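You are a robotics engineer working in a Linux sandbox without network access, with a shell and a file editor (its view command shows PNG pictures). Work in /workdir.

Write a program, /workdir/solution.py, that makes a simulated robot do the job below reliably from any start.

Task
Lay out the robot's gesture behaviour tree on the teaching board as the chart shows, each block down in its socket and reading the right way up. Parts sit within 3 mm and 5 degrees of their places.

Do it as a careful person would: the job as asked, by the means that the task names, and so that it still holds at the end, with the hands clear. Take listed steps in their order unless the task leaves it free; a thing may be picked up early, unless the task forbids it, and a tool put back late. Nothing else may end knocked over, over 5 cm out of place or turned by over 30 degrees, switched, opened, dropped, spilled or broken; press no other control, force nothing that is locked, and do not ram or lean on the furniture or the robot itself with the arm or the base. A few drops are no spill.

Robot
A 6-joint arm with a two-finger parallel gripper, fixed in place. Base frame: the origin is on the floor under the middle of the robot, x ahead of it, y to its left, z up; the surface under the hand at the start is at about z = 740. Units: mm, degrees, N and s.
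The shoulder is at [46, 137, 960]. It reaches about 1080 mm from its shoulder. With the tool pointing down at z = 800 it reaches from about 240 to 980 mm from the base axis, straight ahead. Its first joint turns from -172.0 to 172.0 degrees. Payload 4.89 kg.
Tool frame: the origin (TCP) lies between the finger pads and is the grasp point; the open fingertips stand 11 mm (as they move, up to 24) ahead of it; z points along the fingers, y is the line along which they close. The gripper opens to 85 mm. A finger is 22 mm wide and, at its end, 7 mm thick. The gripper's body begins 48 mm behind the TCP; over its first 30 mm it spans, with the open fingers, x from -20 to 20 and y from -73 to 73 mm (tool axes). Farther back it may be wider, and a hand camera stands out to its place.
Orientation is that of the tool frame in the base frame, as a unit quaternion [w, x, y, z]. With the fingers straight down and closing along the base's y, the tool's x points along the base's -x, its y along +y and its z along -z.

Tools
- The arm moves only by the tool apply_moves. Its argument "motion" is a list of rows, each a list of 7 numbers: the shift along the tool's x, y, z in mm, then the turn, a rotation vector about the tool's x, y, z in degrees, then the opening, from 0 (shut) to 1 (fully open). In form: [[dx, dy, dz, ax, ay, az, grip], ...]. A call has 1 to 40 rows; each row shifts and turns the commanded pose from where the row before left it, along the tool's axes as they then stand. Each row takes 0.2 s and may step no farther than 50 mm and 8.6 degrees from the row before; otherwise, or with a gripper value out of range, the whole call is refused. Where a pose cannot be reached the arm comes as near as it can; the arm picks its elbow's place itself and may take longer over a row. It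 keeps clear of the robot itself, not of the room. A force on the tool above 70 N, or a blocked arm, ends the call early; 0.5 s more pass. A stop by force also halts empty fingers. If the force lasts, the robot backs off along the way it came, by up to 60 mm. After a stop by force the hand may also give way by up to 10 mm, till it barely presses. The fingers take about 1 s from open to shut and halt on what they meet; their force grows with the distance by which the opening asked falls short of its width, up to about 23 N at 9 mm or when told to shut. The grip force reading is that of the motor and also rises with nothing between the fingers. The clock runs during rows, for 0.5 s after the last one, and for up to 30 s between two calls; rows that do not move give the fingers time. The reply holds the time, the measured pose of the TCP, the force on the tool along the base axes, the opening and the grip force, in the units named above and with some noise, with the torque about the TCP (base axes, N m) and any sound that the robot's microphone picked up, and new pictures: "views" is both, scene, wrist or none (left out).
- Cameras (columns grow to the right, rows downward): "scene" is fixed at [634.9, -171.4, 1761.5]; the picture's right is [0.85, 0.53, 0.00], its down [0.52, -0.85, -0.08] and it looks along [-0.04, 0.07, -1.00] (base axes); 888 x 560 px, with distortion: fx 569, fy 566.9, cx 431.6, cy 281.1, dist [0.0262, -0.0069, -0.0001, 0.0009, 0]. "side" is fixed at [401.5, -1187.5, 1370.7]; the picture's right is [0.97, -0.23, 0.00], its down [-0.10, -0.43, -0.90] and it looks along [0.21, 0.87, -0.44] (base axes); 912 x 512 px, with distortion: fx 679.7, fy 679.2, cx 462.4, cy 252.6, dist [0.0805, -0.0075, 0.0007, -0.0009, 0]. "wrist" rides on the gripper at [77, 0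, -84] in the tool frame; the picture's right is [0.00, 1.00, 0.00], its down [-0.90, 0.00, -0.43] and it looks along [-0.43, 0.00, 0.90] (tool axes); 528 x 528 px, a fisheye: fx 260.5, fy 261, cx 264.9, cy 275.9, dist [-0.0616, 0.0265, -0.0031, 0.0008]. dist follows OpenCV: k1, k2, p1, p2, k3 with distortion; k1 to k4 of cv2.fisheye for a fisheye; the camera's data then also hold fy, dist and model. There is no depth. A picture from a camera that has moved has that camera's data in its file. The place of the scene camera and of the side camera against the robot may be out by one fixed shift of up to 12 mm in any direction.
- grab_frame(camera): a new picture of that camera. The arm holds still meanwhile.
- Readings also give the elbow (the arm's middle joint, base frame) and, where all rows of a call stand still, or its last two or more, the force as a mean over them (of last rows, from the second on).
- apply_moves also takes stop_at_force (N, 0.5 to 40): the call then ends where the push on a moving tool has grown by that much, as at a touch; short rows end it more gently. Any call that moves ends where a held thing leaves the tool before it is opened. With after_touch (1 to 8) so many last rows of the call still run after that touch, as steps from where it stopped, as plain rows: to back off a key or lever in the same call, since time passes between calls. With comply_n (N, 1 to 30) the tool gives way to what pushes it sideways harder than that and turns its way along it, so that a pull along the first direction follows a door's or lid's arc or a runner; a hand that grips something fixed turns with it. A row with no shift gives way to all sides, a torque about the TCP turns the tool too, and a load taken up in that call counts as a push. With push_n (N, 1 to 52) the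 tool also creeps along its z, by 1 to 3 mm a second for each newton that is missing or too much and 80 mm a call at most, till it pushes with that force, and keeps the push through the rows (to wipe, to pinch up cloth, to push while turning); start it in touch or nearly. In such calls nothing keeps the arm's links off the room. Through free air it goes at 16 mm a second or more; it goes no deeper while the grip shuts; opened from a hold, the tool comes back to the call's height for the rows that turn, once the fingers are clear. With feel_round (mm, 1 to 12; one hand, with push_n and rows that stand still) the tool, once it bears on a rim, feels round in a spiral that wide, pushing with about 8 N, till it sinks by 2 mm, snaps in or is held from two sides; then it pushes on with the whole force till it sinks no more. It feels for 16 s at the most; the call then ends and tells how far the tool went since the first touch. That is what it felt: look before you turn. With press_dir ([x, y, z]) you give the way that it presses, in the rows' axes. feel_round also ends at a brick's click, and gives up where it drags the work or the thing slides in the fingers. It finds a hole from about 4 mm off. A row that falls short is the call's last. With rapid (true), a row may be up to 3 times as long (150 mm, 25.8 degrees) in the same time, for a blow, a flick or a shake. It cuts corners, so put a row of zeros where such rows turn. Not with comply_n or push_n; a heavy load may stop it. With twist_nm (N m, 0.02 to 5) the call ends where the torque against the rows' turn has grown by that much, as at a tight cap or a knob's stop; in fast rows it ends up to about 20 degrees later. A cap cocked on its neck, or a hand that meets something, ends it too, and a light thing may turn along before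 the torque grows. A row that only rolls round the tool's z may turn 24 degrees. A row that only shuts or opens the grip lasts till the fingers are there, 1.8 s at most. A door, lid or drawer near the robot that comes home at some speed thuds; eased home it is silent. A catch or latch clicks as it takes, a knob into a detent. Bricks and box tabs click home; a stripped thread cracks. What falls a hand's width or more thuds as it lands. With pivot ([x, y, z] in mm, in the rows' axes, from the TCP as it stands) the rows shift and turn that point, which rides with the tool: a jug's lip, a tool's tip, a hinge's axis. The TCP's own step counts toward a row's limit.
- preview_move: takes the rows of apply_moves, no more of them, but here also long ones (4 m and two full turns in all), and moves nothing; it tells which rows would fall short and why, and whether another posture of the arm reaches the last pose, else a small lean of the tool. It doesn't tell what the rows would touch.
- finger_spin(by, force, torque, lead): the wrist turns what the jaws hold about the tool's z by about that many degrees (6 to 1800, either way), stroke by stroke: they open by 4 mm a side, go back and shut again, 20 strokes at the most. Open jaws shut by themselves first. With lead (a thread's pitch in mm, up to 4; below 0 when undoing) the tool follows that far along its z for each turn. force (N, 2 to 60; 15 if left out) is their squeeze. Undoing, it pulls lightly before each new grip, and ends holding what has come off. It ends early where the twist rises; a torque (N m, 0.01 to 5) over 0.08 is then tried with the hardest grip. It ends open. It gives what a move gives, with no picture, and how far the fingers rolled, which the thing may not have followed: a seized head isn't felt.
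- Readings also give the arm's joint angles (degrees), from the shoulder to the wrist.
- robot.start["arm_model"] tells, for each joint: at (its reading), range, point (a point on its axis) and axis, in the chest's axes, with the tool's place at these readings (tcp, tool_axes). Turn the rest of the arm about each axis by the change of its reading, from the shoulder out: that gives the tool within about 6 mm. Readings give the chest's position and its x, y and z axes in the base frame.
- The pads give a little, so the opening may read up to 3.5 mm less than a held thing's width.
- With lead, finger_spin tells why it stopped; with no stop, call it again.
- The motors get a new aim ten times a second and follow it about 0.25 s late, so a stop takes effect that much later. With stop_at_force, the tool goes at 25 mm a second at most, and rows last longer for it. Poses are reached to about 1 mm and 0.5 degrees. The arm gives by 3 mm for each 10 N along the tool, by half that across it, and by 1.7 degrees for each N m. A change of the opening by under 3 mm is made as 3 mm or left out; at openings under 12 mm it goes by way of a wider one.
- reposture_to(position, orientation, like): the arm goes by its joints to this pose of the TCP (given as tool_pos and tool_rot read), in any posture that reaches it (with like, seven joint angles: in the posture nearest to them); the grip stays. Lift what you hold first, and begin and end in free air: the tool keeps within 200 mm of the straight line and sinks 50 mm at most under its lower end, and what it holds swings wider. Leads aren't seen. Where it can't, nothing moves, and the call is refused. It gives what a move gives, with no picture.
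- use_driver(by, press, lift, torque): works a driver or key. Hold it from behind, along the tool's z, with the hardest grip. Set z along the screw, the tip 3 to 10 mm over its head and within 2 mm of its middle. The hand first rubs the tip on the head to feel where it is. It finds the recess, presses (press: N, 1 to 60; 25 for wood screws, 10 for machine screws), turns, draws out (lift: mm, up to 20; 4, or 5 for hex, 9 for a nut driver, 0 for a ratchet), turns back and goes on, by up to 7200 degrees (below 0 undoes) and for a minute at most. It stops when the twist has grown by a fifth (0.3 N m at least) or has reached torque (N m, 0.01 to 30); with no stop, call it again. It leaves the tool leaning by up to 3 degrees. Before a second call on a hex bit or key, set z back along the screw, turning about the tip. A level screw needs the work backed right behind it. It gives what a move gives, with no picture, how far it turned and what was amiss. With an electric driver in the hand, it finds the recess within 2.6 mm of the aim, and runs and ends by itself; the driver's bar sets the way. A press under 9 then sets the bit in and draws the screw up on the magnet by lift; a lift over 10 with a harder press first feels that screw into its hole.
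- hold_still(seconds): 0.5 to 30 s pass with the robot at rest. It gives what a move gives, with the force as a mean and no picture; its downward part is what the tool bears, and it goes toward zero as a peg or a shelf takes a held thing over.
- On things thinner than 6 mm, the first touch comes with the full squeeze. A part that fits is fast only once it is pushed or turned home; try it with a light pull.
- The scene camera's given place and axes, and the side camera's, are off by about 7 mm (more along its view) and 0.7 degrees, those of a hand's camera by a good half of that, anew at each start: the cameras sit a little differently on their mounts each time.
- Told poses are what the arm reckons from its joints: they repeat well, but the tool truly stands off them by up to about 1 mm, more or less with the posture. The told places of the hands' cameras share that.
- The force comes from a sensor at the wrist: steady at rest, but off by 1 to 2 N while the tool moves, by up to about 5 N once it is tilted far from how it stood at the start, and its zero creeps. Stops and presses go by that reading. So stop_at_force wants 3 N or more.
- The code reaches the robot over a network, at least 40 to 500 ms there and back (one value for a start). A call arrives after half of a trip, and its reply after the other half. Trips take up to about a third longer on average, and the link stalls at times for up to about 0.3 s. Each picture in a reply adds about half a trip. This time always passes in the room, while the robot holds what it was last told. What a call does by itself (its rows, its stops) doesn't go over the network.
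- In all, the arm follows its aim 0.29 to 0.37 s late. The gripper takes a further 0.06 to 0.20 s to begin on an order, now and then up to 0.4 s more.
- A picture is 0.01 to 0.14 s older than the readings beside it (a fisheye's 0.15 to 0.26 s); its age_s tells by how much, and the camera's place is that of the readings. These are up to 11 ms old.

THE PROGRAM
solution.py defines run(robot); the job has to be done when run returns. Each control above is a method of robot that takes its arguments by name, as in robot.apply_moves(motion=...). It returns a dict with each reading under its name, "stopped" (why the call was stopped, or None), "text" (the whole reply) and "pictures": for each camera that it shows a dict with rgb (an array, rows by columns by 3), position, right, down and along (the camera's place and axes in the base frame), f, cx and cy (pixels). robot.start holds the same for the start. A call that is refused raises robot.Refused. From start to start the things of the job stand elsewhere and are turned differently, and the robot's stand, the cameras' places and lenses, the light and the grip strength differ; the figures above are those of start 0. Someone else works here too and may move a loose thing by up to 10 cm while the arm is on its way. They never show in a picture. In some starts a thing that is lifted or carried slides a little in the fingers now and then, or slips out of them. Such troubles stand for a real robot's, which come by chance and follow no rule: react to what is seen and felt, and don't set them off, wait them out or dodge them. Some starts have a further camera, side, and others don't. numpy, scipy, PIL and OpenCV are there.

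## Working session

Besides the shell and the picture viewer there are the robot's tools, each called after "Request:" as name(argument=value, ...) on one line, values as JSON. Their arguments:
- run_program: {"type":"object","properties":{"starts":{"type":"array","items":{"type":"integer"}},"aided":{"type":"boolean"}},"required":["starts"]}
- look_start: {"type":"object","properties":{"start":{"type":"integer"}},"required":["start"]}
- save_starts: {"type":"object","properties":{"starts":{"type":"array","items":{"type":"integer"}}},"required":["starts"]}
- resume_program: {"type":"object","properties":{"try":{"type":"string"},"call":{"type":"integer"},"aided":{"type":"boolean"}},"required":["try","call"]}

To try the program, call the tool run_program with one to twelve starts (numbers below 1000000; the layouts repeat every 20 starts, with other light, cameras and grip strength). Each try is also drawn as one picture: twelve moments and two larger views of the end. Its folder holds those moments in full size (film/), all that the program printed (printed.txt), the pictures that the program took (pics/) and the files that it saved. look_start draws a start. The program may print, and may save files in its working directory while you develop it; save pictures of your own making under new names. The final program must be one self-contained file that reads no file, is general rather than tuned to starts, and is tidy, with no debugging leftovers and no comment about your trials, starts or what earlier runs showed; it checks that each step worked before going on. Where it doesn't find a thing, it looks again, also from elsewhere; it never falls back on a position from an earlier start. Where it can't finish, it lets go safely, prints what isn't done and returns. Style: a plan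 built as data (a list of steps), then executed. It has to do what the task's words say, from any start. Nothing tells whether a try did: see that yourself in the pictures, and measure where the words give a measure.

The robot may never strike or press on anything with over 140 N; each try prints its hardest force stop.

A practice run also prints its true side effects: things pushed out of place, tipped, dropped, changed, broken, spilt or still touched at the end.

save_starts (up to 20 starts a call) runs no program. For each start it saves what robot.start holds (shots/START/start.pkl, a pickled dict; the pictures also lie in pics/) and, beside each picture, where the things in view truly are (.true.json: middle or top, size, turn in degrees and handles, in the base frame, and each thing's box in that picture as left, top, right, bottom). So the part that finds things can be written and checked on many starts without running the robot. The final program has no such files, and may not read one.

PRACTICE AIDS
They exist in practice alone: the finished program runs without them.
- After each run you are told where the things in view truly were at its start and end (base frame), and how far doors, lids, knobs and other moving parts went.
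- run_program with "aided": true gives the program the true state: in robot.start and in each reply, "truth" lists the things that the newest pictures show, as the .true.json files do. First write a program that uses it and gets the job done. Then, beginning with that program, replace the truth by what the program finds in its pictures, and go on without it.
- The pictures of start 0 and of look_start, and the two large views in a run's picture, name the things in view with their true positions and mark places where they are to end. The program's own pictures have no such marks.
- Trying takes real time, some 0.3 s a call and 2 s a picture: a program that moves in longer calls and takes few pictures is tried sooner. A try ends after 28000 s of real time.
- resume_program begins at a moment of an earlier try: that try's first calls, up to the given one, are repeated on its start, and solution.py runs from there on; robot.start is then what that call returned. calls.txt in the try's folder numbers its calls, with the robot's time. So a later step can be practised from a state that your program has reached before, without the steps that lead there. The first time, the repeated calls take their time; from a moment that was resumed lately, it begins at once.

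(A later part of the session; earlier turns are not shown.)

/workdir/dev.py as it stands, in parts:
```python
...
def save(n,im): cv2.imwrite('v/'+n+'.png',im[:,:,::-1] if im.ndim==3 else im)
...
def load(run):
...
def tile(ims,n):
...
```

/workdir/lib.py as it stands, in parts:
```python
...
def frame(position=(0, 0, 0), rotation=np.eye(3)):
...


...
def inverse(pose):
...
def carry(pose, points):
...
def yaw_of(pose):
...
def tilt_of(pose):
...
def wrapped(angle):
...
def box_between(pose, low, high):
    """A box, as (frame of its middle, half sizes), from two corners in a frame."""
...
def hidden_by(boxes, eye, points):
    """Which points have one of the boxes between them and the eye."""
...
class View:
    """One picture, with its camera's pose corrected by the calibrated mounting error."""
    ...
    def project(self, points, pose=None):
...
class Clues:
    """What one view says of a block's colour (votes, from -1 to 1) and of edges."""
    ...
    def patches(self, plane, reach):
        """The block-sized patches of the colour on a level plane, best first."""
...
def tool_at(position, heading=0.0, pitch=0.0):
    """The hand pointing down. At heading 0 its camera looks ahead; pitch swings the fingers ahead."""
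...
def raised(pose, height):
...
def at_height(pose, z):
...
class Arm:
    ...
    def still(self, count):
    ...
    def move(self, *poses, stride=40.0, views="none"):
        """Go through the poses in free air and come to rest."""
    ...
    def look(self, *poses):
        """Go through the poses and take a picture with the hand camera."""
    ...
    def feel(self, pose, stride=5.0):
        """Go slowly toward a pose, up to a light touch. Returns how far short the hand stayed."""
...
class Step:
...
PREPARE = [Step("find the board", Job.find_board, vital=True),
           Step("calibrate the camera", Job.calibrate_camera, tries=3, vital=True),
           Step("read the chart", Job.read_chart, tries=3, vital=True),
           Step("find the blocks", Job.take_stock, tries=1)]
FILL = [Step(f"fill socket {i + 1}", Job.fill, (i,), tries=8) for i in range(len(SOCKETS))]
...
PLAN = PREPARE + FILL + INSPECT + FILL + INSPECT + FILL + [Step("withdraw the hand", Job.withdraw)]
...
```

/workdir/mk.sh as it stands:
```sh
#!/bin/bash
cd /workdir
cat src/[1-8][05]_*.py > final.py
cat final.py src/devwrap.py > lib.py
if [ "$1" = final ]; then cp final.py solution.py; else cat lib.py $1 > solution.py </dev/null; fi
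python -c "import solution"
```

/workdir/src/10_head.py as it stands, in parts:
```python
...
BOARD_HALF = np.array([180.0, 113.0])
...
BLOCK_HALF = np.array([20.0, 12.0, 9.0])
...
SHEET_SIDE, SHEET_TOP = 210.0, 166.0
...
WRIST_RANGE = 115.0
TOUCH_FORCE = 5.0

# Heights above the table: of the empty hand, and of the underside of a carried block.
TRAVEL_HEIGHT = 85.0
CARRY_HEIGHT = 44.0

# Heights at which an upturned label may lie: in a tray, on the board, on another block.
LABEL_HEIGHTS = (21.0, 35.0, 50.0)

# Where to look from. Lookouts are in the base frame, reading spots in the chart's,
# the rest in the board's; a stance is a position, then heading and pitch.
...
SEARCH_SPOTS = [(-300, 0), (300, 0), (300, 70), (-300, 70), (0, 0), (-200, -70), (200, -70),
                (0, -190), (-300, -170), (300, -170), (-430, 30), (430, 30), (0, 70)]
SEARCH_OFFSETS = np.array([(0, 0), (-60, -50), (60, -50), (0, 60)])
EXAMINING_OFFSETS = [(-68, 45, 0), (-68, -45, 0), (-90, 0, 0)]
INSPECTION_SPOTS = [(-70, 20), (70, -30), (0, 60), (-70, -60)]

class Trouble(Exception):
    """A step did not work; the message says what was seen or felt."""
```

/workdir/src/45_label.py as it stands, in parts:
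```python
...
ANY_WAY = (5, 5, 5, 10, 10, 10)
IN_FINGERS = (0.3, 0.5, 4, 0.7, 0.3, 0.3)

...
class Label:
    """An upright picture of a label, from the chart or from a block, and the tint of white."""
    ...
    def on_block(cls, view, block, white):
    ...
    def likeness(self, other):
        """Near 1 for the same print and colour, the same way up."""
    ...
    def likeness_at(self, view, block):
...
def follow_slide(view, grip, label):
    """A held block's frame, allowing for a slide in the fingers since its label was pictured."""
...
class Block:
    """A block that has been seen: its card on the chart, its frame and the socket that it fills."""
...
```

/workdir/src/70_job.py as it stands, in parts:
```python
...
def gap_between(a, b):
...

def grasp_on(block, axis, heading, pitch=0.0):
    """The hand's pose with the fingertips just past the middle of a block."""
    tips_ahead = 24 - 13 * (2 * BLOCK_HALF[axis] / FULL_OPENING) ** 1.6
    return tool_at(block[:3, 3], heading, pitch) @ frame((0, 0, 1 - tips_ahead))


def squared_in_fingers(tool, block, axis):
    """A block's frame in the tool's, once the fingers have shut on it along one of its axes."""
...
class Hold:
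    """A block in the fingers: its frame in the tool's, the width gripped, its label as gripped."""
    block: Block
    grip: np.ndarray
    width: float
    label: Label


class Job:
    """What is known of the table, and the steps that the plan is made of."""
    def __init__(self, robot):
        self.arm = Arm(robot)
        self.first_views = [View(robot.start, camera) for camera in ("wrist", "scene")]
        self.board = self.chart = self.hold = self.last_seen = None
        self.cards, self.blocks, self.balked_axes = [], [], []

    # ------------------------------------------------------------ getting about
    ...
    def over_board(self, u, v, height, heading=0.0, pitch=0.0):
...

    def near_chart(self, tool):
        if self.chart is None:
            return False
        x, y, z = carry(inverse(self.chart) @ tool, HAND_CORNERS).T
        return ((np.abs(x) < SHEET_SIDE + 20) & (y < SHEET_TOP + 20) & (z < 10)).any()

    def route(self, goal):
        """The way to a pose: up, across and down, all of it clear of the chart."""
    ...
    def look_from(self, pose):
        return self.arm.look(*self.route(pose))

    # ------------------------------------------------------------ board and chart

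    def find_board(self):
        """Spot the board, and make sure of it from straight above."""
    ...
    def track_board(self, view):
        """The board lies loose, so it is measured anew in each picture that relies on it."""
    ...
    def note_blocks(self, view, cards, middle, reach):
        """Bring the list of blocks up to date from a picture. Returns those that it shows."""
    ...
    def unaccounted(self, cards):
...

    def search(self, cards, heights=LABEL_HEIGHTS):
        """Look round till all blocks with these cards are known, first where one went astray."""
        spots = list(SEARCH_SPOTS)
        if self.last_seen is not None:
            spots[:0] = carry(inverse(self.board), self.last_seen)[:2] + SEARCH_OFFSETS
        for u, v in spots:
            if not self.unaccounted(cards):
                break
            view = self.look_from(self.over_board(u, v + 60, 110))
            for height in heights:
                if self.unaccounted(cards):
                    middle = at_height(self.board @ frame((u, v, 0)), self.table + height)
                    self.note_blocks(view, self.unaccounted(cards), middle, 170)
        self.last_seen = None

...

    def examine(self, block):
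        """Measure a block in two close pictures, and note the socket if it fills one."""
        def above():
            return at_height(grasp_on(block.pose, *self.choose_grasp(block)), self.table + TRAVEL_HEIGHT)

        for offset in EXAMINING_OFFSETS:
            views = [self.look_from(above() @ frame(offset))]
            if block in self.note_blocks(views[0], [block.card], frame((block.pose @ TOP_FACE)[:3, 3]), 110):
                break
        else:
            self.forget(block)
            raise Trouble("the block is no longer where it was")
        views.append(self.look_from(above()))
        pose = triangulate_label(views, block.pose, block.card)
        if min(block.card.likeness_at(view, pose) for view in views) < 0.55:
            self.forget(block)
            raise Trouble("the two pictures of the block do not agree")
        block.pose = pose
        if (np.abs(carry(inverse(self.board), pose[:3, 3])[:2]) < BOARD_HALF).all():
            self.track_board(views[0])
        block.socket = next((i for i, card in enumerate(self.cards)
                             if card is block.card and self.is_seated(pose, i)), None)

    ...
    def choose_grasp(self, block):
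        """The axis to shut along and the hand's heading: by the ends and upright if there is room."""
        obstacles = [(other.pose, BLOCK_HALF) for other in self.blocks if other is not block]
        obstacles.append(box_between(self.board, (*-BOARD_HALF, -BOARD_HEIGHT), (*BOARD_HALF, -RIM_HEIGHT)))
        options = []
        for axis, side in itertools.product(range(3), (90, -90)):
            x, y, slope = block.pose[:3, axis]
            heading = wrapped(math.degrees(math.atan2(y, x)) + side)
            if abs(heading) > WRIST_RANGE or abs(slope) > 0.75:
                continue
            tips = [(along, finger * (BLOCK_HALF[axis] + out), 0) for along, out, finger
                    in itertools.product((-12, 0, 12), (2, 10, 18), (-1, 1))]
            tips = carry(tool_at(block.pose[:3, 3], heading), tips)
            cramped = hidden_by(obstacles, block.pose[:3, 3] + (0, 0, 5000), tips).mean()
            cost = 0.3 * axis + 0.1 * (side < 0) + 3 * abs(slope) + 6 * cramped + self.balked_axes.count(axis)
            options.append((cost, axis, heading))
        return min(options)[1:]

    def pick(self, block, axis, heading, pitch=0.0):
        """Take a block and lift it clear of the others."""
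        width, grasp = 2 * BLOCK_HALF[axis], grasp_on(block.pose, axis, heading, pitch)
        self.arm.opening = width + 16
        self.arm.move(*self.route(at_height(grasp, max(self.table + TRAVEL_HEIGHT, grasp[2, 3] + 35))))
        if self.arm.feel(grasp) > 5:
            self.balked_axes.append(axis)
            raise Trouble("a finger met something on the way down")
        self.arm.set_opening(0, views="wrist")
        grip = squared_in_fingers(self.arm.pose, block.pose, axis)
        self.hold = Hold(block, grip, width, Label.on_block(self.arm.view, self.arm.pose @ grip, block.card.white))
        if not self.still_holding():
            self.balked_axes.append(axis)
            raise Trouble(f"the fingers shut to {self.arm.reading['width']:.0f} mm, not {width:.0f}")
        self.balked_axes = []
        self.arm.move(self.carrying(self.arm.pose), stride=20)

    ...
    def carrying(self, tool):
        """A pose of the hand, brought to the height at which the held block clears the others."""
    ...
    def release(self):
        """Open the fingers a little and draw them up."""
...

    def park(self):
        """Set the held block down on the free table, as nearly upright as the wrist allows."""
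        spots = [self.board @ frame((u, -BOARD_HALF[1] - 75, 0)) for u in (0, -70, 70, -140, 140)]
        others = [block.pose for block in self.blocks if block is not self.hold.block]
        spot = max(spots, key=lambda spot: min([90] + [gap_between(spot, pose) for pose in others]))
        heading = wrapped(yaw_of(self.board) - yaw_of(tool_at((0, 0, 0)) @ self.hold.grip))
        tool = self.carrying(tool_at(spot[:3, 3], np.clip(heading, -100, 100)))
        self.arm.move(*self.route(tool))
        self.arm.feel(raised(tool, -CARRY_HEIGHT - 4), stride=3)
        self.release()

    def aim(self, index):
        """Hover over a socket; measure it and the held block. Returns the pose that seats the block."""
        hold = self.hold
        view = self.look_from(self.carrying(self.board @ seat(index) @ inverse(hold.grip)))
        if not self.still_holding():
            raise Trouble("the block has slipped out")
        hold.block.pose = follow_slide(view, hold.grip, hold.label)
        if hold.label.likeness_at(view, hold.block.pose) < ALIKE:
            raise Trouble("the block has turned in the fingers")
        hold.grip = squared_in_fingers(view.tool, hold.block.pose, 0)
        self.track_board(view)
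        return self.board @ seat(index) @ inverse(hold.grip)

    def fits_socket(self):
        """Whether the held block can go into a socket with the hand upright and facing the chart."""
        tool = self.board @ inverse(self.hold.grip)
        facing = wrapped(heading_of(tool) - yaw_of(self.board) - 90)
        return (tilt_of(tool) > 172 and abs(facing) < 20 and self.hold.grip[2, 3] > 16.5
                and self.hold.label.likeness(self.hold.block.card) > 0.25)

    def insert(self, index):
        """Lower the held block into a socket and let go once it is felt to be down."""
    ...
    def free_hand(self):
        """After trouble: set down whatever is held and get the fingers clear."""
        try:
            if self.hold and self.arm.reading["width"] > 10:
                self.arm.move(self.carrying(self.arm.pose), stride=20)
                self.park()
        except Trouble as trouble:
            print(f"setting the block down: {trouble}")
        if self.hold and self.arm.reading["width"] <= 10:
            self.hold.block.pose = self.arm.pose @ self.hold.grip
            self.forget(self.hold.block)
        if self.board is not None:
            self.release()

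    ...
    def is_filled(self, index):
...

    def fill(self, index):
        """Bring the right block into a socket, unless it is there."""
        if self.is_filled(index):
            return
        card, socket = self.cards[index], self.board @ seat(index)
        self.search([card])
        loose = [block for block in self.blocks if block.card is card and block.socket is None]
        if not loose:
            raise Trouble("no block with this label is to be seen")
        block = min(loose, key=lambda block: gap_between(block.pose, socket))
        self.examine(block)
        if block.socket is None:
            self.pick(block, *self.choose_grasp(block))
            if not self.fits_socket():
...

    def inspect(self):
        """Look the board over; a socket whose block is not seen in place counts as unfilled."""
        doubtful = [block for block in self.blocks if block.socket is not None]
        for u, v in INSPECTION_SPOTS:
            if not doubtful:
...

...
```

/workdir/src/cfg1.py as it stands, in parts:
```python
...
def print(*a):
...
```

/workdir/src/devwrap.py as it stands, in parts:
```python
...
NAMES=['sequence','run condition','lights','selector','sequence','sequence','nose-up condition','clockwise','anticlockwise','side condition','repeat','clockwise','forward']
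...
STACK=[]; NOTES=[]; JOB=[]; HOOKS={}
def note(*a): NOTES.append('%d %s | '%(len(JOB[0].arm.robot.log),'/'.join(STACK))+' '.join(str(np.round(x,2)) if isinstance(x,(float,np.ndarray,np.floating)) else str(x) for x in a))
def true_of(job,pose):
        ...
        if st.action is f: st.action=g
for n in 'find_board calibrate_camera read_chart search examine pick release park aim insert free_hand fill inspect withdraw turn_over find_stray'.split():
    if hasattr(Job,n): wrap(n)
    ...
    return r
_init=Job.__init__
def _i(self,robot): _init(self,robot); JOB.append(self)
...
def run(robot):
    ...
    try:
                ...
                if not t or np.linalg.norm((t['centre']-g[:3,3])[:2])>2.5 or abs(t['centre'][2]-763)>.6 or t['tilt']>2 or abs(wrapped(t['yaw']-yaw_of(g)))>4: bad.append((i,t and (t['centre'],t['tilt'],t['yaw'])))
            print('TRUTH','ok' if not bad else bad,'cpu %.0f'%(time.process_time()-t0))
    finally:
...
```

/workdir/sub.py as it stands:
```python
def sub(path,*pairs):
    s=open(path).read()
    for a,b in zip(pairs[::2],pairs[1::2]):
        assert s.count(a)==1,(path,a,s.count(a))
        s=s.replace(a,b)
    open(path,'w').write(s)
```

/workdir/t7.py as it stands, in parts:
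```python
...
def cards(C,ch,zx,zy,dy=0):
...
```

View /workdir/v/a.png

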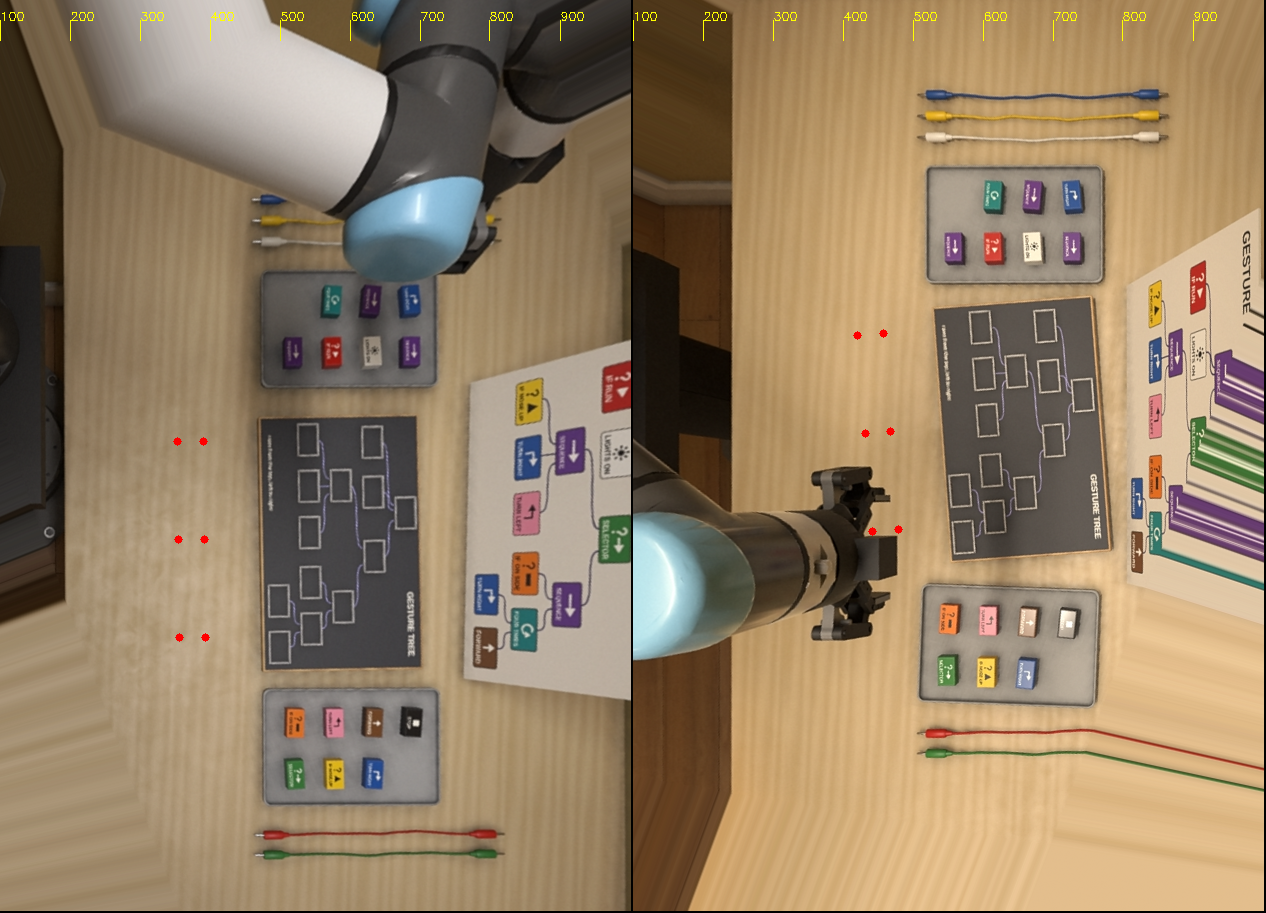

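```bash
cd /workdir && cp -r src src_v1 && cat > e1.py <<'E'
from sub import sub
sub('src/45_label.py','IN_FINGERS = (0.3, 0.5, 4, 0.7, 0.3, 0.3)','IN_FINGERS = (0.3, 0.1, 4, 0.7, 0.3, 0.3)')
sub('src/10_head.py','''# Heights at which an upturned''','''# The hand's heading and pitch in which a block that is let go rolls onto its next face.
ROLLING_STANCE = (45.0, -64.0)

# Heights at which an upturned''',
'''SEARCH_OFFSETS = np.array([(0, 0), (-60, -50), (60, -50), (0, 60)])''','''STUDY_OFFSETS = np.array([(0, 0), (-60, -50), (60, -50), (0, 60)])''',
'''INSPECTION_SPOTS =''','''PARKING_SPOTS = [(u, -215) for u in (0, -70, 70, -140, 140)]
INSPECTION_SPOTS =''')
s=open('src/70_job.py').read()
a=s.index('    def search(self'); b=s.index('    def examine(')
s=s[:a]+'''    def shows_label(self, view, card, spot, reach):
        """Whether a view shows the label of the last missing block with this card."""
        for height in LABEL_HEIGHTS:
            self.note_blocks(view, self.unaccounted(self.cards), self.plane_at(spot, height), reach)
            if not self.unaccounted([card]):
                return True
        return False

    def take_stock(self):
        for spot in SEARCH_SPOTS:
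            missing = self.unaccounted(self.cards)
            if not missing:
                return
            self.note_blocks(self.look_over(spot), missing, self.plane_at(spot, LABEL_HEIGHTS[0]), 170)
        raise Trouble("not all blocks have been found")

    def study(self, card, spot):
        """Look at a patch of colour from four sides. Returns the block, if it is one with no label up."""
        views = []
        for offset in STUDY_OFFSETS:
            views.append(self.look_over(spot + offset))
            if self.shows_label(views[-1], card, spot, 70):
                return None
        clues = [Clues(view, card, self.blocks) for view in views]
        for place in clues[0].patches(self.plane_at(spot, STRAY_HEIGHT), 40)[:1]:
            pose, vote, share = fit_shape(clues, place, self.table)
            if vote > 0.1 and share > 0.8:
                return Block(card, pose)
        return None

    def search(self, card):
        """Look round for the missing blocks with this card, first where one went astray.

        Blocks are noted as their labels show. One that shows no label is returned instead.
        """
        sheet = box_between(self.chart, (-SHEET_SIDE, -SHEET_TOP, -5), (SHEET_SIDE, SHEET_TOP, 5))
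        studied = []
        for spot in self.last_seen.get(card, []) + SEARCH_SPOTS:
            if not self.unaccounted([card]):
                break
            view = self.look_over(spot)
            if self.shows_label(view, card, spot, 170):
                break
            for place in Clues(view, card, self.blocks).patches(self.plane_at(spot, STRAY_HEIGHT), 150):
                patch = self.on_board(place)
                if hidden_by([sheet], view.eye, place) or any(math.dist(patch, old) < 25 for old in studied):
                    continue
                studied.append(patch)
                stray = self.study(card, patch)
                if stray or not self.unaccounted([card]):
                    return stray
        return None

    def forget(self, block):
        self.blocks = [other for other in self.blocks if other is not block]
        self.last_seen[block.card] = [self.on_board(block.pose[:3, 3])]

'''+s[b:]
open('src/70_job.py','w').write(s)
sub('src/10_head.py','''LABEL_HEIGHTS = (21.0, 35.0, 50.0)
''','''LABEL_HEIGHTS = (21.0, 35.0, 50.0)
STRAY_HEIGHT = 20.0
''')
sub('src/70_job.py',
'''        self.board = self.chart = self.hold = self.last_seen = None
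        self.cards, self.blocks, self.balked_axes = [], [], []
''','''        self.board = self.chart = self.hold = None
        self.cards, self.blocks, self.balked_axes = [], [], []
        self.last_seen = {}
''',
'''    def near_chart(self''','''    def on_board(self, point):
        return carry(inverse(self.board), point)[:2]

    def plane_at(self, spot, height):
        return at_height(self.board @ frame((*spot, 0)), self.table + height)

    def near_chart(self''',
'''        return self.arm.look(*self.route(pose))
''','''        return self.arm.look(*self.route(pose))

    def look_over(self, spot):
        return self.look_from(self.over_board(spot[0], spot[1] + 60, 110))
''',
'''        if (np.abs(carry(inverse(self.board), pose[:3, 3])[:2]) < BOARD_HALF).all():''','''        if (np.abs(self.on_board(pose[:3, 3])) < BOARD_HALF).all():''',
'''        for u, v in INSPECTION_SPOTS:''','''        for spot in INSPECTION_SPOTS:''',
'''            view = self.look_from(self.over_board(u, v + 60, 110))
            self.track_board(view)''','''            view = self.look_over(spot)
            self.track_board(view)''',
'''def grasp_on(block, axis, heading, pitch=0.0):''','''def grasp_on(block, axis, heading):''',
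'''tool_at(block[:3, 3], heading, pitch) @''','''tool_at(block[:3, 3], heading) @''',
'''    """A block in the fingers: its frame in the tool's, the width gripped, its label as gripped."""
    block: Block
    grip: np.ndarray
    width: float
    label: Label
''','''    """A block in the fingers: its frame in the tool's, the width gripped, its label as gripped."""
    block: Block
    grip: np.ndarray
    width: float
    label: Label
    recognised: bool
''',
'''    def pick(self, block, axis, heading, pitch=0.0):
        """Take a block and lift it clear of the others."""
        width, grasp = 2 * BLOCK_HALF[axis], grasp_on(block.pose, axis, heading, pitch)
''','''    def pick(self, block):
        """Take a block and lift it clear of the others."""
        axis, heading = self.choose_grasp(block)
        width, grasp = 2 * BLOCK_HALF[axis], grasp_on(block.pose, axis, heading)
''',
'''        grip = squared_in_fingers(self.arm.pose, block.pose, axis)
        self.hold = Hold(block, grip, width, Label.on_block(self.arm.view, self.arm.pose @ grip, block.card.white))
''','''        view, card = self.arm.view, block.card
        grip = squared_in_fingers(view.tool, block.pose, axis)
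        self.hold = Hold(block, grip, width, Label.on_block(view, view.tool @ grip, card.white),
                         card.likeness_at(view, follow_slide(view, grip, card)) > 0.35)
''',
'''            cost = 0.3 * axis + 0.1 * (side < 0) + 3 * abs(slope) + 6 * cramped + self.balked_axes.count(axis)
            options.append((cost, axis, heading))
''','''            cost = (0.3 * axis + 0.1 * (side < 0) + 3 * abs(slope) + 6 * cramped + self.balked_axes.count(axis)
                    + 10 * self.near_chart(grasp_on(block.pose, axis, heading)))
            options.append((cost, axis, heading))
''',
'''        return (tilt_of(tool) > 172 and abs(facing) < 20 and self.hold.grip[2, 3] > 16.5
                and self.hold.label.likeness(self.hold.block.card) > 0.25)''',
'''        return self.hold.recognised and tilt_of(tool) > 172 and abs(facing) < 20 and self.hold.grip[2, 3] > 16.5''',
'''            if self.hold and self.arm.reading["width"] > 10:''','''            if self.hold and self.arm.reading["width"] > NARROWEST_HOLD:''',
'''        if self.hold and self.arm.reading["width"] <= 10:''','''        if self.hold and self.arm.reading["width"] <= NARROWEST_HOLD:''')
sub('src/10_head.py','TOUCH_FORCE = 5.0\n','TOUCH_FORCE = 5.0\nNARROWEST_HOLD = 15.0\n')
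s=open('src/70_job.py').read()
a=s.index('    def park(self'); b=s.index('    def aim(')
s=s[:a]+'''    def set_down(self, heading, pitch=0.0):
        """Carry the held block to the free table, lower it till it touches and let go."""
        block = self.hold.block
        others = [other.pose for other in self.blocks if other is not block]
        spot = max((self.plane_at(spot, 0) for spot in PARKING_SPOTS),
                   key=lambda spot: min([120] + [gap_between(spot, other) for other in others]))
        upright, tool = (self.carrying(tool_at(spot[:3, 3], heading, angle)) for angle in (0, pitch))
        self.arm.move(*self.route(upright), tool)
        self.arm.feel(raised(tool, -CARRY_HEIGHT - 6), stride=3)
        self.release()
        if block not in self.blocks:
            self.forget(block)

    def park(self):
        """Set the held block down, reading as nearly like the board as the wrist allows."""
        heading = wrapped(yaw_of(self.board) - yaw_of(tool_at((0, 0, 0)) @ self.hold.grip))
        self.set_down(np.clip(heading, -100, 100))

    def turn_over(self, stray):
        """Roll a block that shows no label onto its next face; one that leans is just laid flat."""
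        self.forget(stray)
        heading, pitch = ROLLING_STANCE
        leans = np.abs(stray.pose[2, :3]).max() < math.cos(math.radians(15))
        self.pick(stray)
        self.set_down(heading, 0 if leans else pitch)

'''+s[b:]
a=s.index('    def fill(self'); b=s.index('    def inspect(')
s=s[:a]+'''    def loose_block(self, card):
        """The next block to lay with this card, label up. Strays on the board come first."""
        for _ in range(6):
            stray = self.search(card)
            if not stray:
                break
            self.turn_over(stray)
        loose = [block for block in self.blocks if block.card is card and block.socket is None]
        if not loose:
            raise Trouble("no block with this label is to be seen")
        return min(loose, key=lambda block: np.abs(self.on_board(block.pose[:3, 3]))[0])

    def fill(self, index):
        """Bring the right block into a socket, unless it is there."""
        if self.is_filled(index):
            return
        block = self.loose_block(self.cards[index])
        self.examine(block)
        if block.socket is None:
            self.pick(block)
            if not self.fits_socket():
                raise Trouble("the block has to be set down and gripped anew")
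            self.insert(index)
            self.examine(block)
        if not self.is_filled(index):
            raise Trouble("the block is not down in this socket")

'''+s[b:]
open('src/70_job.py','w').write(s)
sub('src/devwrap.py',"turn_over find_stray'","turn_over study set_down'",
"_init=Job.__init__","""_fs=fit_shape
def fit_shape(clues,place,floor):
    r=_fs(clues,place,floor)
    if JOB:
        j=JOB[0]; t=true_of(j,r[0])
        note('shape',j.on_board(r[0][:3,3]).round(),'z',r[0][2,3]-floor,'up',r[0][2,:3],'vote',r[1],'share',r[2],t and (t['name'],r[0][:3,3]-t['centre'],t['tilt']))
    return r
_init=Job.__init__""")
E
python e1.py && cat > src/cfg2.py <<'E'

def roll_test(job,i):
    b=job.loose_block(job.cards[i]); job.examine(b); job.forget(b); job.pick(b); job.set_down(*ROLLING_STANCE)
_rel=HOOKS['pre_release']
def shot(j):
    _rel(j)
    if 'set_down' in STACK and abs(j.arm.pose[2,2])<.8:
        j.arm.reading=j.arm.robot.apply_moves(motion=j.arm.still(1),views='both'); note('rolling',j.arm.reading['contact_force'],j.arm.pose[:3,3],j.arm.reading.get('joint angles'))
        try: j.arm.robot.grab_frame(camera='side')
        except Exception: pass
HOOKS['pre_release']=shot
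PLAN[:]=PREPARE+[s for i in (2,12) for s in (Step('roll',roll_test,(i,),1),FILL[i])]+PLAN[-1:]
NAMES_ALL=NAMES; 
E
sed -i "s/print('TRUTH','ok' if not bad else bad,/print('TRUTH','ok' if not bad else bad if len(bad)<4 else [b[0] for b in bad],/" src/devwrap.py; ./mk.sh src/cfg2.py
```

```text
(no output)
```

Request:
run_program(starts=[0,18], aided=true)

```text
start 0: the program ran to its end; ended at 417 s after 162 calls; force stops 0; side effects: none; picture: runs/009_start0/film.png
truly, at the start (base frame, mm): teaching board middle [657.0, -111.0, 749.0], turned -93.0 degrees; sequence block middle [613.0, 150.0, 753.0], turned -89.0 degrees; run condition block middle [668.0, 150.0, 753.0], turned -88.0 degrees; lights block middle [723.0, 150.0, 753.0], turned -87.0 degrees; selector block middle [613.0, -442.0, 753.0], turned -87.0 degrees; sequence block middle [723.0, 222.0, 753.0], turned -95.0 degrees; sequence block middle [778.0, 150.0, 753.0], turned -90.0 degrees; nose-up condition block middle [668.0, -442.0, 753.0], turned -89.0 degrees; clockwise block middle [723.0, -442.0, 753.0], turned -94.0 degrees; anticlockwise block middle [668.0, -370.0, 753.0], turned -89.0 degrees; side condition block middle [613.0, -370.0, 753.0], turned -92.0 degrees; repeat block middle [668.0, 222.0, 753.0], turned -94.0 degrees; clockwise block middle [778.0, 222.0, 753.0], turned -86.0 degrees; forward block middle [723.0, -370.0, 753.0], turned -93.0 degrees; white jack plug middle [582.0, 311.0, 746.0], turned -90.0 degrees; yellow jack plug middle [582.0, 341.0, 746.0], turned -90.0 degrees
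truly, at the end (base frame, mm): teaching board middle [656.0, -111.0, 749.0], turned -93.0 degrees; sequence block middle [613.0, 150.0, 753.0], turned -89.0 degrees; run condition block middle [668.0, 150.0, 753.0], turned -88.0 degrees; lights block middle [705.0, -44.0, 763.0], turned -93.0 degrees; selector block middle [613.0, -442.0, 753.0], turned -87.0 degrees; sequence block middle [723.0, 222.0, 753.0], turned -95.0 degrees; sequence block middle [778.0, 150.0, 753.0], turned -90.0 degrees; nose-up condition block middle [668.0, -442.0, 753.0], turned -89.0 degrees; clockwise block middle [723.0, -442.0, 753.0], turned -94.0 degrees; anticlockwise block middle [668.0, -370.0, 753.0], turned -89.0 degrees; side condition block middle [613.0, -370.0, 753.0], turned -92.0 degrees; repeat block middle [668.0, 222.0, 753.0], turned -94.0 degrees; clockwise block middle [778.0, 222.0, 753.0], turned -86.0 degrees; forward block middle [557.0, -251.0, 763.0], turned -94.0 degrees; node tray middle [695.0, 186.0, 746.0], turned -90.0 degrees; block tray middle [695.0, -406.0, 746.0], turned -90.0 degrees
Not done: sockets [1, 2, 4, 5, 6, 7, 8, 9, 10, 11, 12] lack their blocks.
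TRUTH [0, 1, 3, 4, 5, 6, 7, 8, 9, 10, 11] cpu 48

start 18: the program ran to its end; ended at 463 s after 168 calls; force stops 0; side effects: none; picture: runs/009_start18/film.png
truly, at the start (base frame, mm): teaching board middle [580.0, -267.0, 749.0], turned -89.0 degrees; sequence block middle [513.0, 0.0, 753.0], turned -89.0 degrees; run condition block middle [568.0, 0.0, 753.0], turned -88.0 degrees; lights block middle [623.0, 0.0, 753.0], turned -87.0 degrees; selector block middle [513.0, -592.0, 753.0], turned -87.0 degrees; sequence block middle [623.0, 72.0, 753.0], turned -95.0 degrees; sequence block middle [678.0, 0.0, 753.0], turned -90.0 degrees; nose-up condition block middle [568.0, -592.0, 753.0], turned -89.0 degrees; clockwise block middle [623.0, -592.0, 753.0], turned -93.0 degrees; anticlockwise block middle [568.0, -520.0, 753.0], turned -89.0 degrees; side condition block middle [513.0, -520.0, 753.0], turned -92.0 degrees; repeat block middle [568.0, 72.0, 753.0], turned -94.0 degrees; clockwise block middle [678.0, 72.0, 753.0], turned -85.0 degrees; forward block middle [623.0, -520.0, 753.0], turned -93.0 degrees; node tray middle [595.0, 36.0, 746.0], turned -90.0 degrees; white patch lead middle [635.0, 160.0, 743.0]
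truly, at the end (base frame, mm): teaching board middle [580.0, -267.0, 749.0], turned -89.0 degrees; sequence block middle [513.0, 0.0, 753.0], turned -89.0 degrees; run condition block middle [568.0, 0.0, 753.0], turned -88.0 degrees; lights block middle [624.0, -196.0, 763.0], turned -89.0 degrees; selector block middle [513.0, -592.0, 753.0], turned -87.0 degrees; sequence block middle [623.0, 72.0, 753.0], turned -95.0 degrees; sequence block middle [678.0, 0.0, 753.0], turned -90.0 degrees; nose-up condition block middle [568.0, -592.0, 753.0], turned -89.0 degrees; clockwise block middle [623.0, -592.0, 753.0], turned -93.0 degrees; anticlockwise block middle [568.0, -520.0, 753.0], turned -89.0 degrees; side condition block middle [513.0, -520.0, 753.0], turned -92.0 degrees; repeat block middle [568.0, 72.0, 753.0], turned -94.0 degrees; clockwise block middle [678.0, 72.0, 753.0], turned -85.0 degrees; forward block middle [492.0, -413.0, 763.0], turned -89.0 degrees; block tray middle [595.0, -556.0, 746.0], turned -90.0 degrees; stop block middle [678.0, -520.0, 753.0], turned -94.0 degrees
fill socket 3: the block is no longer where it was
Not done: sockets [1, 2, 4, 5, 6, 7, 8, 9, 10, 11, 12] lack their blocks.
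TRUTH [0, 1, 3, 4, 5, 6, 7, 8, 9, 10, 11] cpu 53
```

```bash
cd /workdir && cat runs/009_start0/txt.txt runs/009_start18/txt.txt | cut -c1-220; cat > t29.py <<'E'
from lib import *
from dev import *
ims=[]
for run in ('runs/009_start0','runs/009_start18'):
  L=load(run)
  for i,(t,k,r) in enumerate(L):
    if k.get('camera')=='side' and len(ims)<2:
        v=View(r,'side'); c=v.project(np.array(L[i-1][2]['tool_pos'])).astype(int)
        im=v.rgb[max(0,c[1]-110):c[1]+50,max(0,c[0]-100):c[0]+140]; ims.append(cv2.resize(im,None,fx=3,fy=3))
    if k.get('views')=='both' and len(ims)<4 and 'release' in t and i>50:
        ims.append(r['pictures']['wrist']['rgb']);break
save('a',tile(ims,2))
E
python t29.py
```

```text
8 calibrate_camera | [ 1.67 -0.31  3.08 -0.28  0.16  0.41] [ 657.04 -110.37  756.91] -93.54
14 read_chart | [0, 1, 2, 3, 0, 0, 6, 7, 8, 9, 10, 7, 12] [ 15.25 265.24 102.75]
19 examine | err [ 0.03  0.2  -1.68] yaw 0.04 tilt 0.0 0 None 
26 set_down/release | rolling [-0.7, -0.9, -0.4] [442.7 -97.  762.4] [-8.3, 39.3, 0.0, 111.7, 100.3, 136.2, -30.5]
34 fill2/search/study | shape [   4. -220.] z 13.93 up [-0.06 -0.99 -0.08] vote 0.77 share 0.81 ('lights block', array([-0.48767034, -0.24075292, -0.16164644]), 90)
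41 fill2/turn_over/set_down/release | rolling [-0.4, -0.8, 0.6] [442.5 -97.2 761.5] [-8.3, 39.5, 0.0, 111.7, 100.3, 136.3, -30.5]
49 fill2/search/study | shape [  10. -223.] z 10.36 up [-0.01 -0.08 -1.  ] vote 0.8 share 0.85 ('lights block', array([ 0.53515008, -0.37187624, -0.73587559]), 180)
56 fill2/turn_over/set_down/release | rolling [-0.6, -1.0, 1.1] [442.2 -97.5 763.2] [-8.5, 39.1, 0.0, 111.9, 100.4, 136.0, -30.7]
64 fill2/search/study | shape [   4. -219.] z 13.72 up [ 0.06  1.   -0.06] vote 0.75 share 0.85 ('lights block', array([-0.5531105 , -0.41726771, -0.37035649]), 90)
71 fill2/turn_over/set_down/release | rolling [-0.3, -0.6, -0.7] [442.1 -97.1 761.1] [-8.3, 39.5, 0.0, 111.8, 100.3, 136.4, -30.5]
77 fill2/examine | err [ 0.26 -0.17 -1.83] yaw -0.36 tilt 0.0 0 None 
82 fill2/insert2/aim2 | board [-0.25  0.2   0.08] 0.01 0.98 179
82 fill2/insert2/aim2 | grip [ 0.   -0.32  0.01] [0.03 0.   0.  ] lk 0.94 0.87 err [-0.1  -0.16 -1.72]
86 fill2/insert2/release | down [-1.06 -1.19  1.87] [-0.3, 0.0, 0.4] stopped in row 3: it sank and bears again, or is held from t
90 fill2/examine | board [-0.5  -0.68 -0.16] -0.02 0.99 125
90 fill2/examine | err [ 0.   -0.08 -1.95] yaw -0.43 tilt 0.0 0 2 [ 0.34 -0.52  0.14]
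92 examine | err [ 0.51  0.16 -1.84] yaw -0.08 tilt 0.0 0 None 
99 set_down/release | rolling [-1.0, -0.7, 0.7] [441.5 -98.6 761.5] [-8.5, 39.2, 0.0, 112.1, 101.1, 136.4, -30.8]
107 fill12/search/study | shape [   6. -219.] z 12.62 up [-0.01 -1.   -0.01] vote 0.34 share 0.87 ('forward block', array([ 0.84778329,  0.14023698, -1.47702274]), 90)
114 fill12/turn_over/set_down/release | rolling [-0.5, -1.0, 0.5] [441.8 -97.6 760.1] [-8.4, 39.6, 0.0, 111.8, 100.5, 136.2, -30.6]
122 fill12/search/study | shape [   9. -222.] z 9.81 up [-0.03 -0.02 -1.  ] vote 0.31 share 0.92 ('forward block', array([ 0.41326612,  0.29195987, -1.28659333]), 180)
129 fill12/turn_over/set_down/release | rolling [-0.6, -0.6, 0.9] [441.9 -97.8 760.9] [-8.4, 39.5, 0.0, 111.9, 100.6, 136.3, -30.8]
137 fill12/search/study | shape [   4. -218.] z 13.29 up [-0.02 -1.    0.02] vote 0.38 share 0.89 ('forward block', array([ 0.44911828,  0.95177592, -0.80447783]), 90)
144 fill12/turn_over/set_down/release | rolling [-0.5, -0.8, 1.2] [441.9 -97.6 760.4] [-8.4, 39.6, 0.0, 111.7, 100.4, 136.2, -30.5]
150 fill12/examine | err [ 0.54 -0.16 -1.96] yaw -0.09 tilt 0.0 0 None 
155 fill12/insert12/aim12 | board [ 0.24 -0.63  0.05] 0.03 1.0 67
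155 fill12/insert12/aim12 | grip [ 0.   -0.01 -0.45] [ 0.65 -0.    0.  ] lk 0.91 0.86 err [ 0.76 -0.61 -1.81]
157 fill12/insert12/release | down [-0.02 -0.22  1.29] [0.1, 0.0, 0.4] stopped in row 6: the force on the tool changed by as much a
161 fill12/examine | board [0.   0.43 0.32] 0.01 1.0 168
161 fill12/examine | err [ 0.84  0.56 -1.83] yaw 0.48 tilt 0.0 0 12 [0.17 0.04 0.26]
8 calibrate_camera | [ 1.01 -0.79  0.2  -0.15 -0.38 -0.1 ] [ 580.2  -267.02  758.4 ] -89.14
14 read_chart | [0, 1, 2, 3, 0, 0, 6, 7, 8, 9, 10, 7, 12] [-11.16 248.71 102.23]
18 examine | err [-0.    0.41 -0.46] yaw 0.32 tilt 0.0 0 None 
25 set_down/release | rolling [3.0, 1.9, 0.4] [ 365.2 -270.   762.3] [-30.6, 38.5, 0.0, 126.7, 138.3, 150.6, -59.8]
33 fill2/search/study | shape [   5. -221.] z 13.83 up [ 0.07 -1.    0.05] vote 0.81 share 0.81 ('lights block', array([-0.11306381,  0.71969294,  1.22725634]), 90)
40 fill2/turn_over/set_down/release | rolling [3.1, 1.7, 0.6] [ 364.9 -270.   762.1] [-30.6, 38.6, 0.0, 126.8, 138.8, 150.8, -59.9]
48 fill2/search/study | shape [  12. -226.] z 12.03 up [-0.14 -0.03 -0.99] vote 0.81 share 0.79 ('lights block', array([-0.03711749, -0.33046869,  2.42744124]), 180)
52 fill2/search/study | shape [  11. -226.] z 10.9 up [-0.05  0.03  1.  ] vote 0.77 share 0.83 ('lights block', array([-0.04035135,  0.49975014,  1.30050412]), 180)
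59 fill2/turn_over/set_down/release | rolling [3.2, 1.6, 1.5] [ 365.3 -270.3  762.6] [-30.6, 38.6, 0.0, 126.6, 137.9, 150.8, -59.5]
67 fill2/search/study | shape [   3. -221.] z 13.29 up [-0.05 -1.   -0.03] vote 0.8 share 0.82 ('lights block', array([-1.04870344,  1.60974041,  0.68802484]), 90)
74 fill2/turn_over/set_down/release | rolling [3.0, 1.5, 1.2] [ 365.3 -270.7  760.6] [-30.7, 38.8, 0.0, 126.6, 138.5, 150.6, -60.2]
81 fill2/examine | TROUBLE the block is no longer where it was
81 fill2 | TROUBLE the block is no longer where it was
85 fill2/examine | err [ 0.37  0.22 -0.9 ] yaw 0.2 tilt 0.0 0 None 
90 fill2/insert2/aim2 | board [ 0.07 -0.05  0.06] 0.05 0.98 167
90 fill2/insert2/aim2 | grip [-0.   -0.03 -0.19] [ 0.13  0.   -0.  ] lk 0.92 0.79 err [ 0.41 -0.16 -0.68]
92 fill2/insert2/release | down [ 0.45 -0.12  0.11] [-0.5, 0.4, 4.0] None
96 fill2/examine | board [ 0.12 -0.18 -0.04] -0.08 0.99 130
96 fill2/examine | err [-0.08 -0.47 -0.61] yaw 0.47 tilt 0.0 0 2 [-0.15 -0.46 -0.01]
98 examine | err [ 0.46  0.78 -0.31] yaw 0.37 tilt 0.0 0 None 
105 set_down/release | rolling [3.1, 2.0, 0.6] [ 365.7 -270.   762.5] [-30.5, 38.6, 0.0, 126.7, 138.5, 150.9, -59.8]
113 fill12/search/study | shape [   5. -219.] z 12.67 up [-0.01 -1.    0.03] vote 0.46 share 0.84 ('forward block', array([ 0.27423938, -0.09229283,  0.07112374]), 90)
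120 fill12/turn_over/set_down/release | rolling [2.4, 1.1, 1.2] [ 365.4 -271.1  761.6] [-30.7, 38.7, 0.0, 126.9, 139.3, 150.7, -60.6]
128 fill12/search/study | shape [  10. -224.] z 10.57 up [-0.   -0.03  1.  ] vote 0.47 share 0.9 ('forward block', array([0.19309349, 0.3645575 , 0.96769588]), 180)
135 fill12/turn_over/set_down/release | rolling [2.8, 2.0, 1.1] [ 364.8 -270.7  762.7] [-30.8, 38.4, 0.0, 126.7, 138.4, 150.4, -60.2]
143 fill12/search/study | shape [   5. -220.] z 13.44 up [-0.01  1.   -0.01] vote 0.46 share 0.88 ('forward block', array([0.11517416, 0.20076274, 0.83941967]), 90)
150 fill12/turn_over/set_down/release | rolling [2.9, 1.6, 1.6] [ 365.3 -271.2  761. ] [-30.7, 38.7, 0.0, 126.8, 139.1, 150.6, -60.1]
156 fill12/examine | err [ 0.12 -0.04 -0.33] yaw 0.39 tilt 0.0 0 None 
161 fill12/insert12/aim12 | board [-0.72  0.5   0.58] 0.05 1.0 68
161 fill12/insert12/aim12 | grip [0.   0.13 0.3 ] [ 0.94  0.   -0.  ] lk 0.91 0.78 err [0.64 0.08 0.27]
163 fill12/insert12/release | down [ 0.41 -0.21  0.68] [1.0, 0.0, 1.1] stopped in row 6: the force on the tool changed by as much a
167 fill12/examine | board [ 0.52 -0.08  0.06] -0.02 0.99 152
167 fill12/examine | err [ 0.1   0.14 -0.39] yaw 0.45 tilt 0.0 0 12 [-0.29 -0.23  0.21]Traceback (most recent call last):
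  File "/workdir/t29.py", line 8, in <module>
    v=View(r,'side'); c=v.project(np.array(L[i-1][2]['tool_pos'])).astype(int)
  File "/workdir/lib.py", line 169, in __init__
    self.tool = tool_pose(reading)
                ~~~~~~~~~^^^^^^^^^
  File "/workdir/lib.py", line 156, in tool_pose
    w, x, y, z = reading["tool_rot"]
                 ~~~~~~~^^^^^^^^^^^^
KeyError: 'tool_rot'
```

View /workdir/v/a.png

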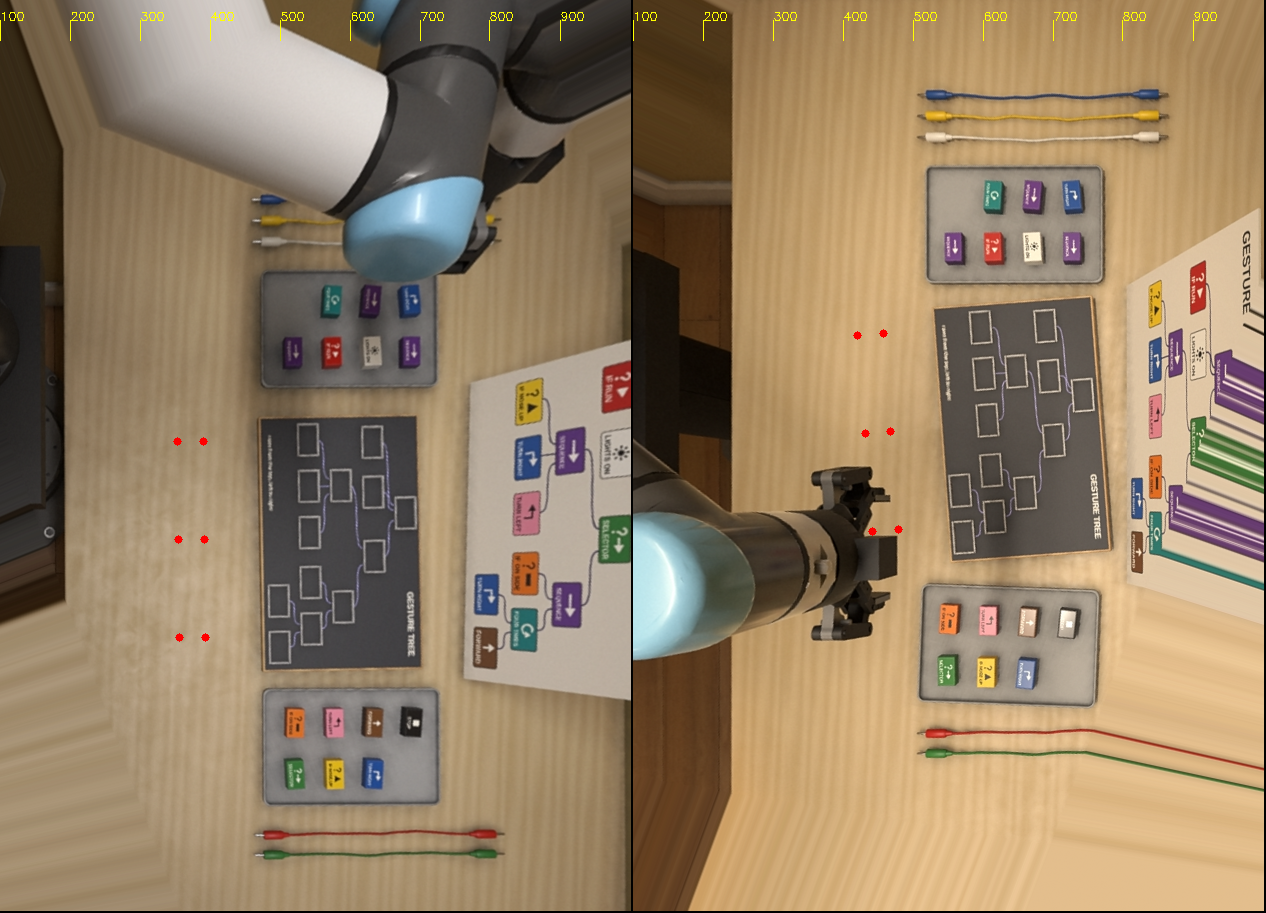

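```bash
cd /workdir && cat > t29.py <<'E'
from lib import *
from dev import *
ims=[]
for run in ('runs/009_start0',):
  L=load(run)
  for i,(t,k,r) in enumerate(L):
    if k.get('camera')=='side' and len(ims)<1:
        v=View({**L[i-1][2],**r},'side'); c=v.project(np.array(L[i-1][2]['tool_pos'])).astype(int)
        im=v.rgb[max(0,c[1]-120):c[1]+55,max(0,c[0]-70):c[0]+105]; ims.append(cv2.resize(im,None,fx=3,fy=3))
L=load('runs/009_start18')
for i in range(76,85):
    if L[i][2].get('pictures'): print(i,L[i][0],L[i][2]['tool_pos']); ims.append(L[i][2]['pictures']['wrist']['rgb'])
save('a',tile(ims[:6],3))
E
python t29.py
```

```text
77 fill2/search [413.6, -281.0, 869.1]
78 fill2/examine [373.0, -194.9, 824.6]
79 fill2/examine [437.7, -258.9, 824.4]
80 fill2/examine [420.5, -211.8, 824.6]
82 fill2/search [417.7, -274.8, 868.3]
83 fill2/examine [372.1, -199.5, 824.7]
84 fill2/examine [355.4, -279.6, 825.0]
```

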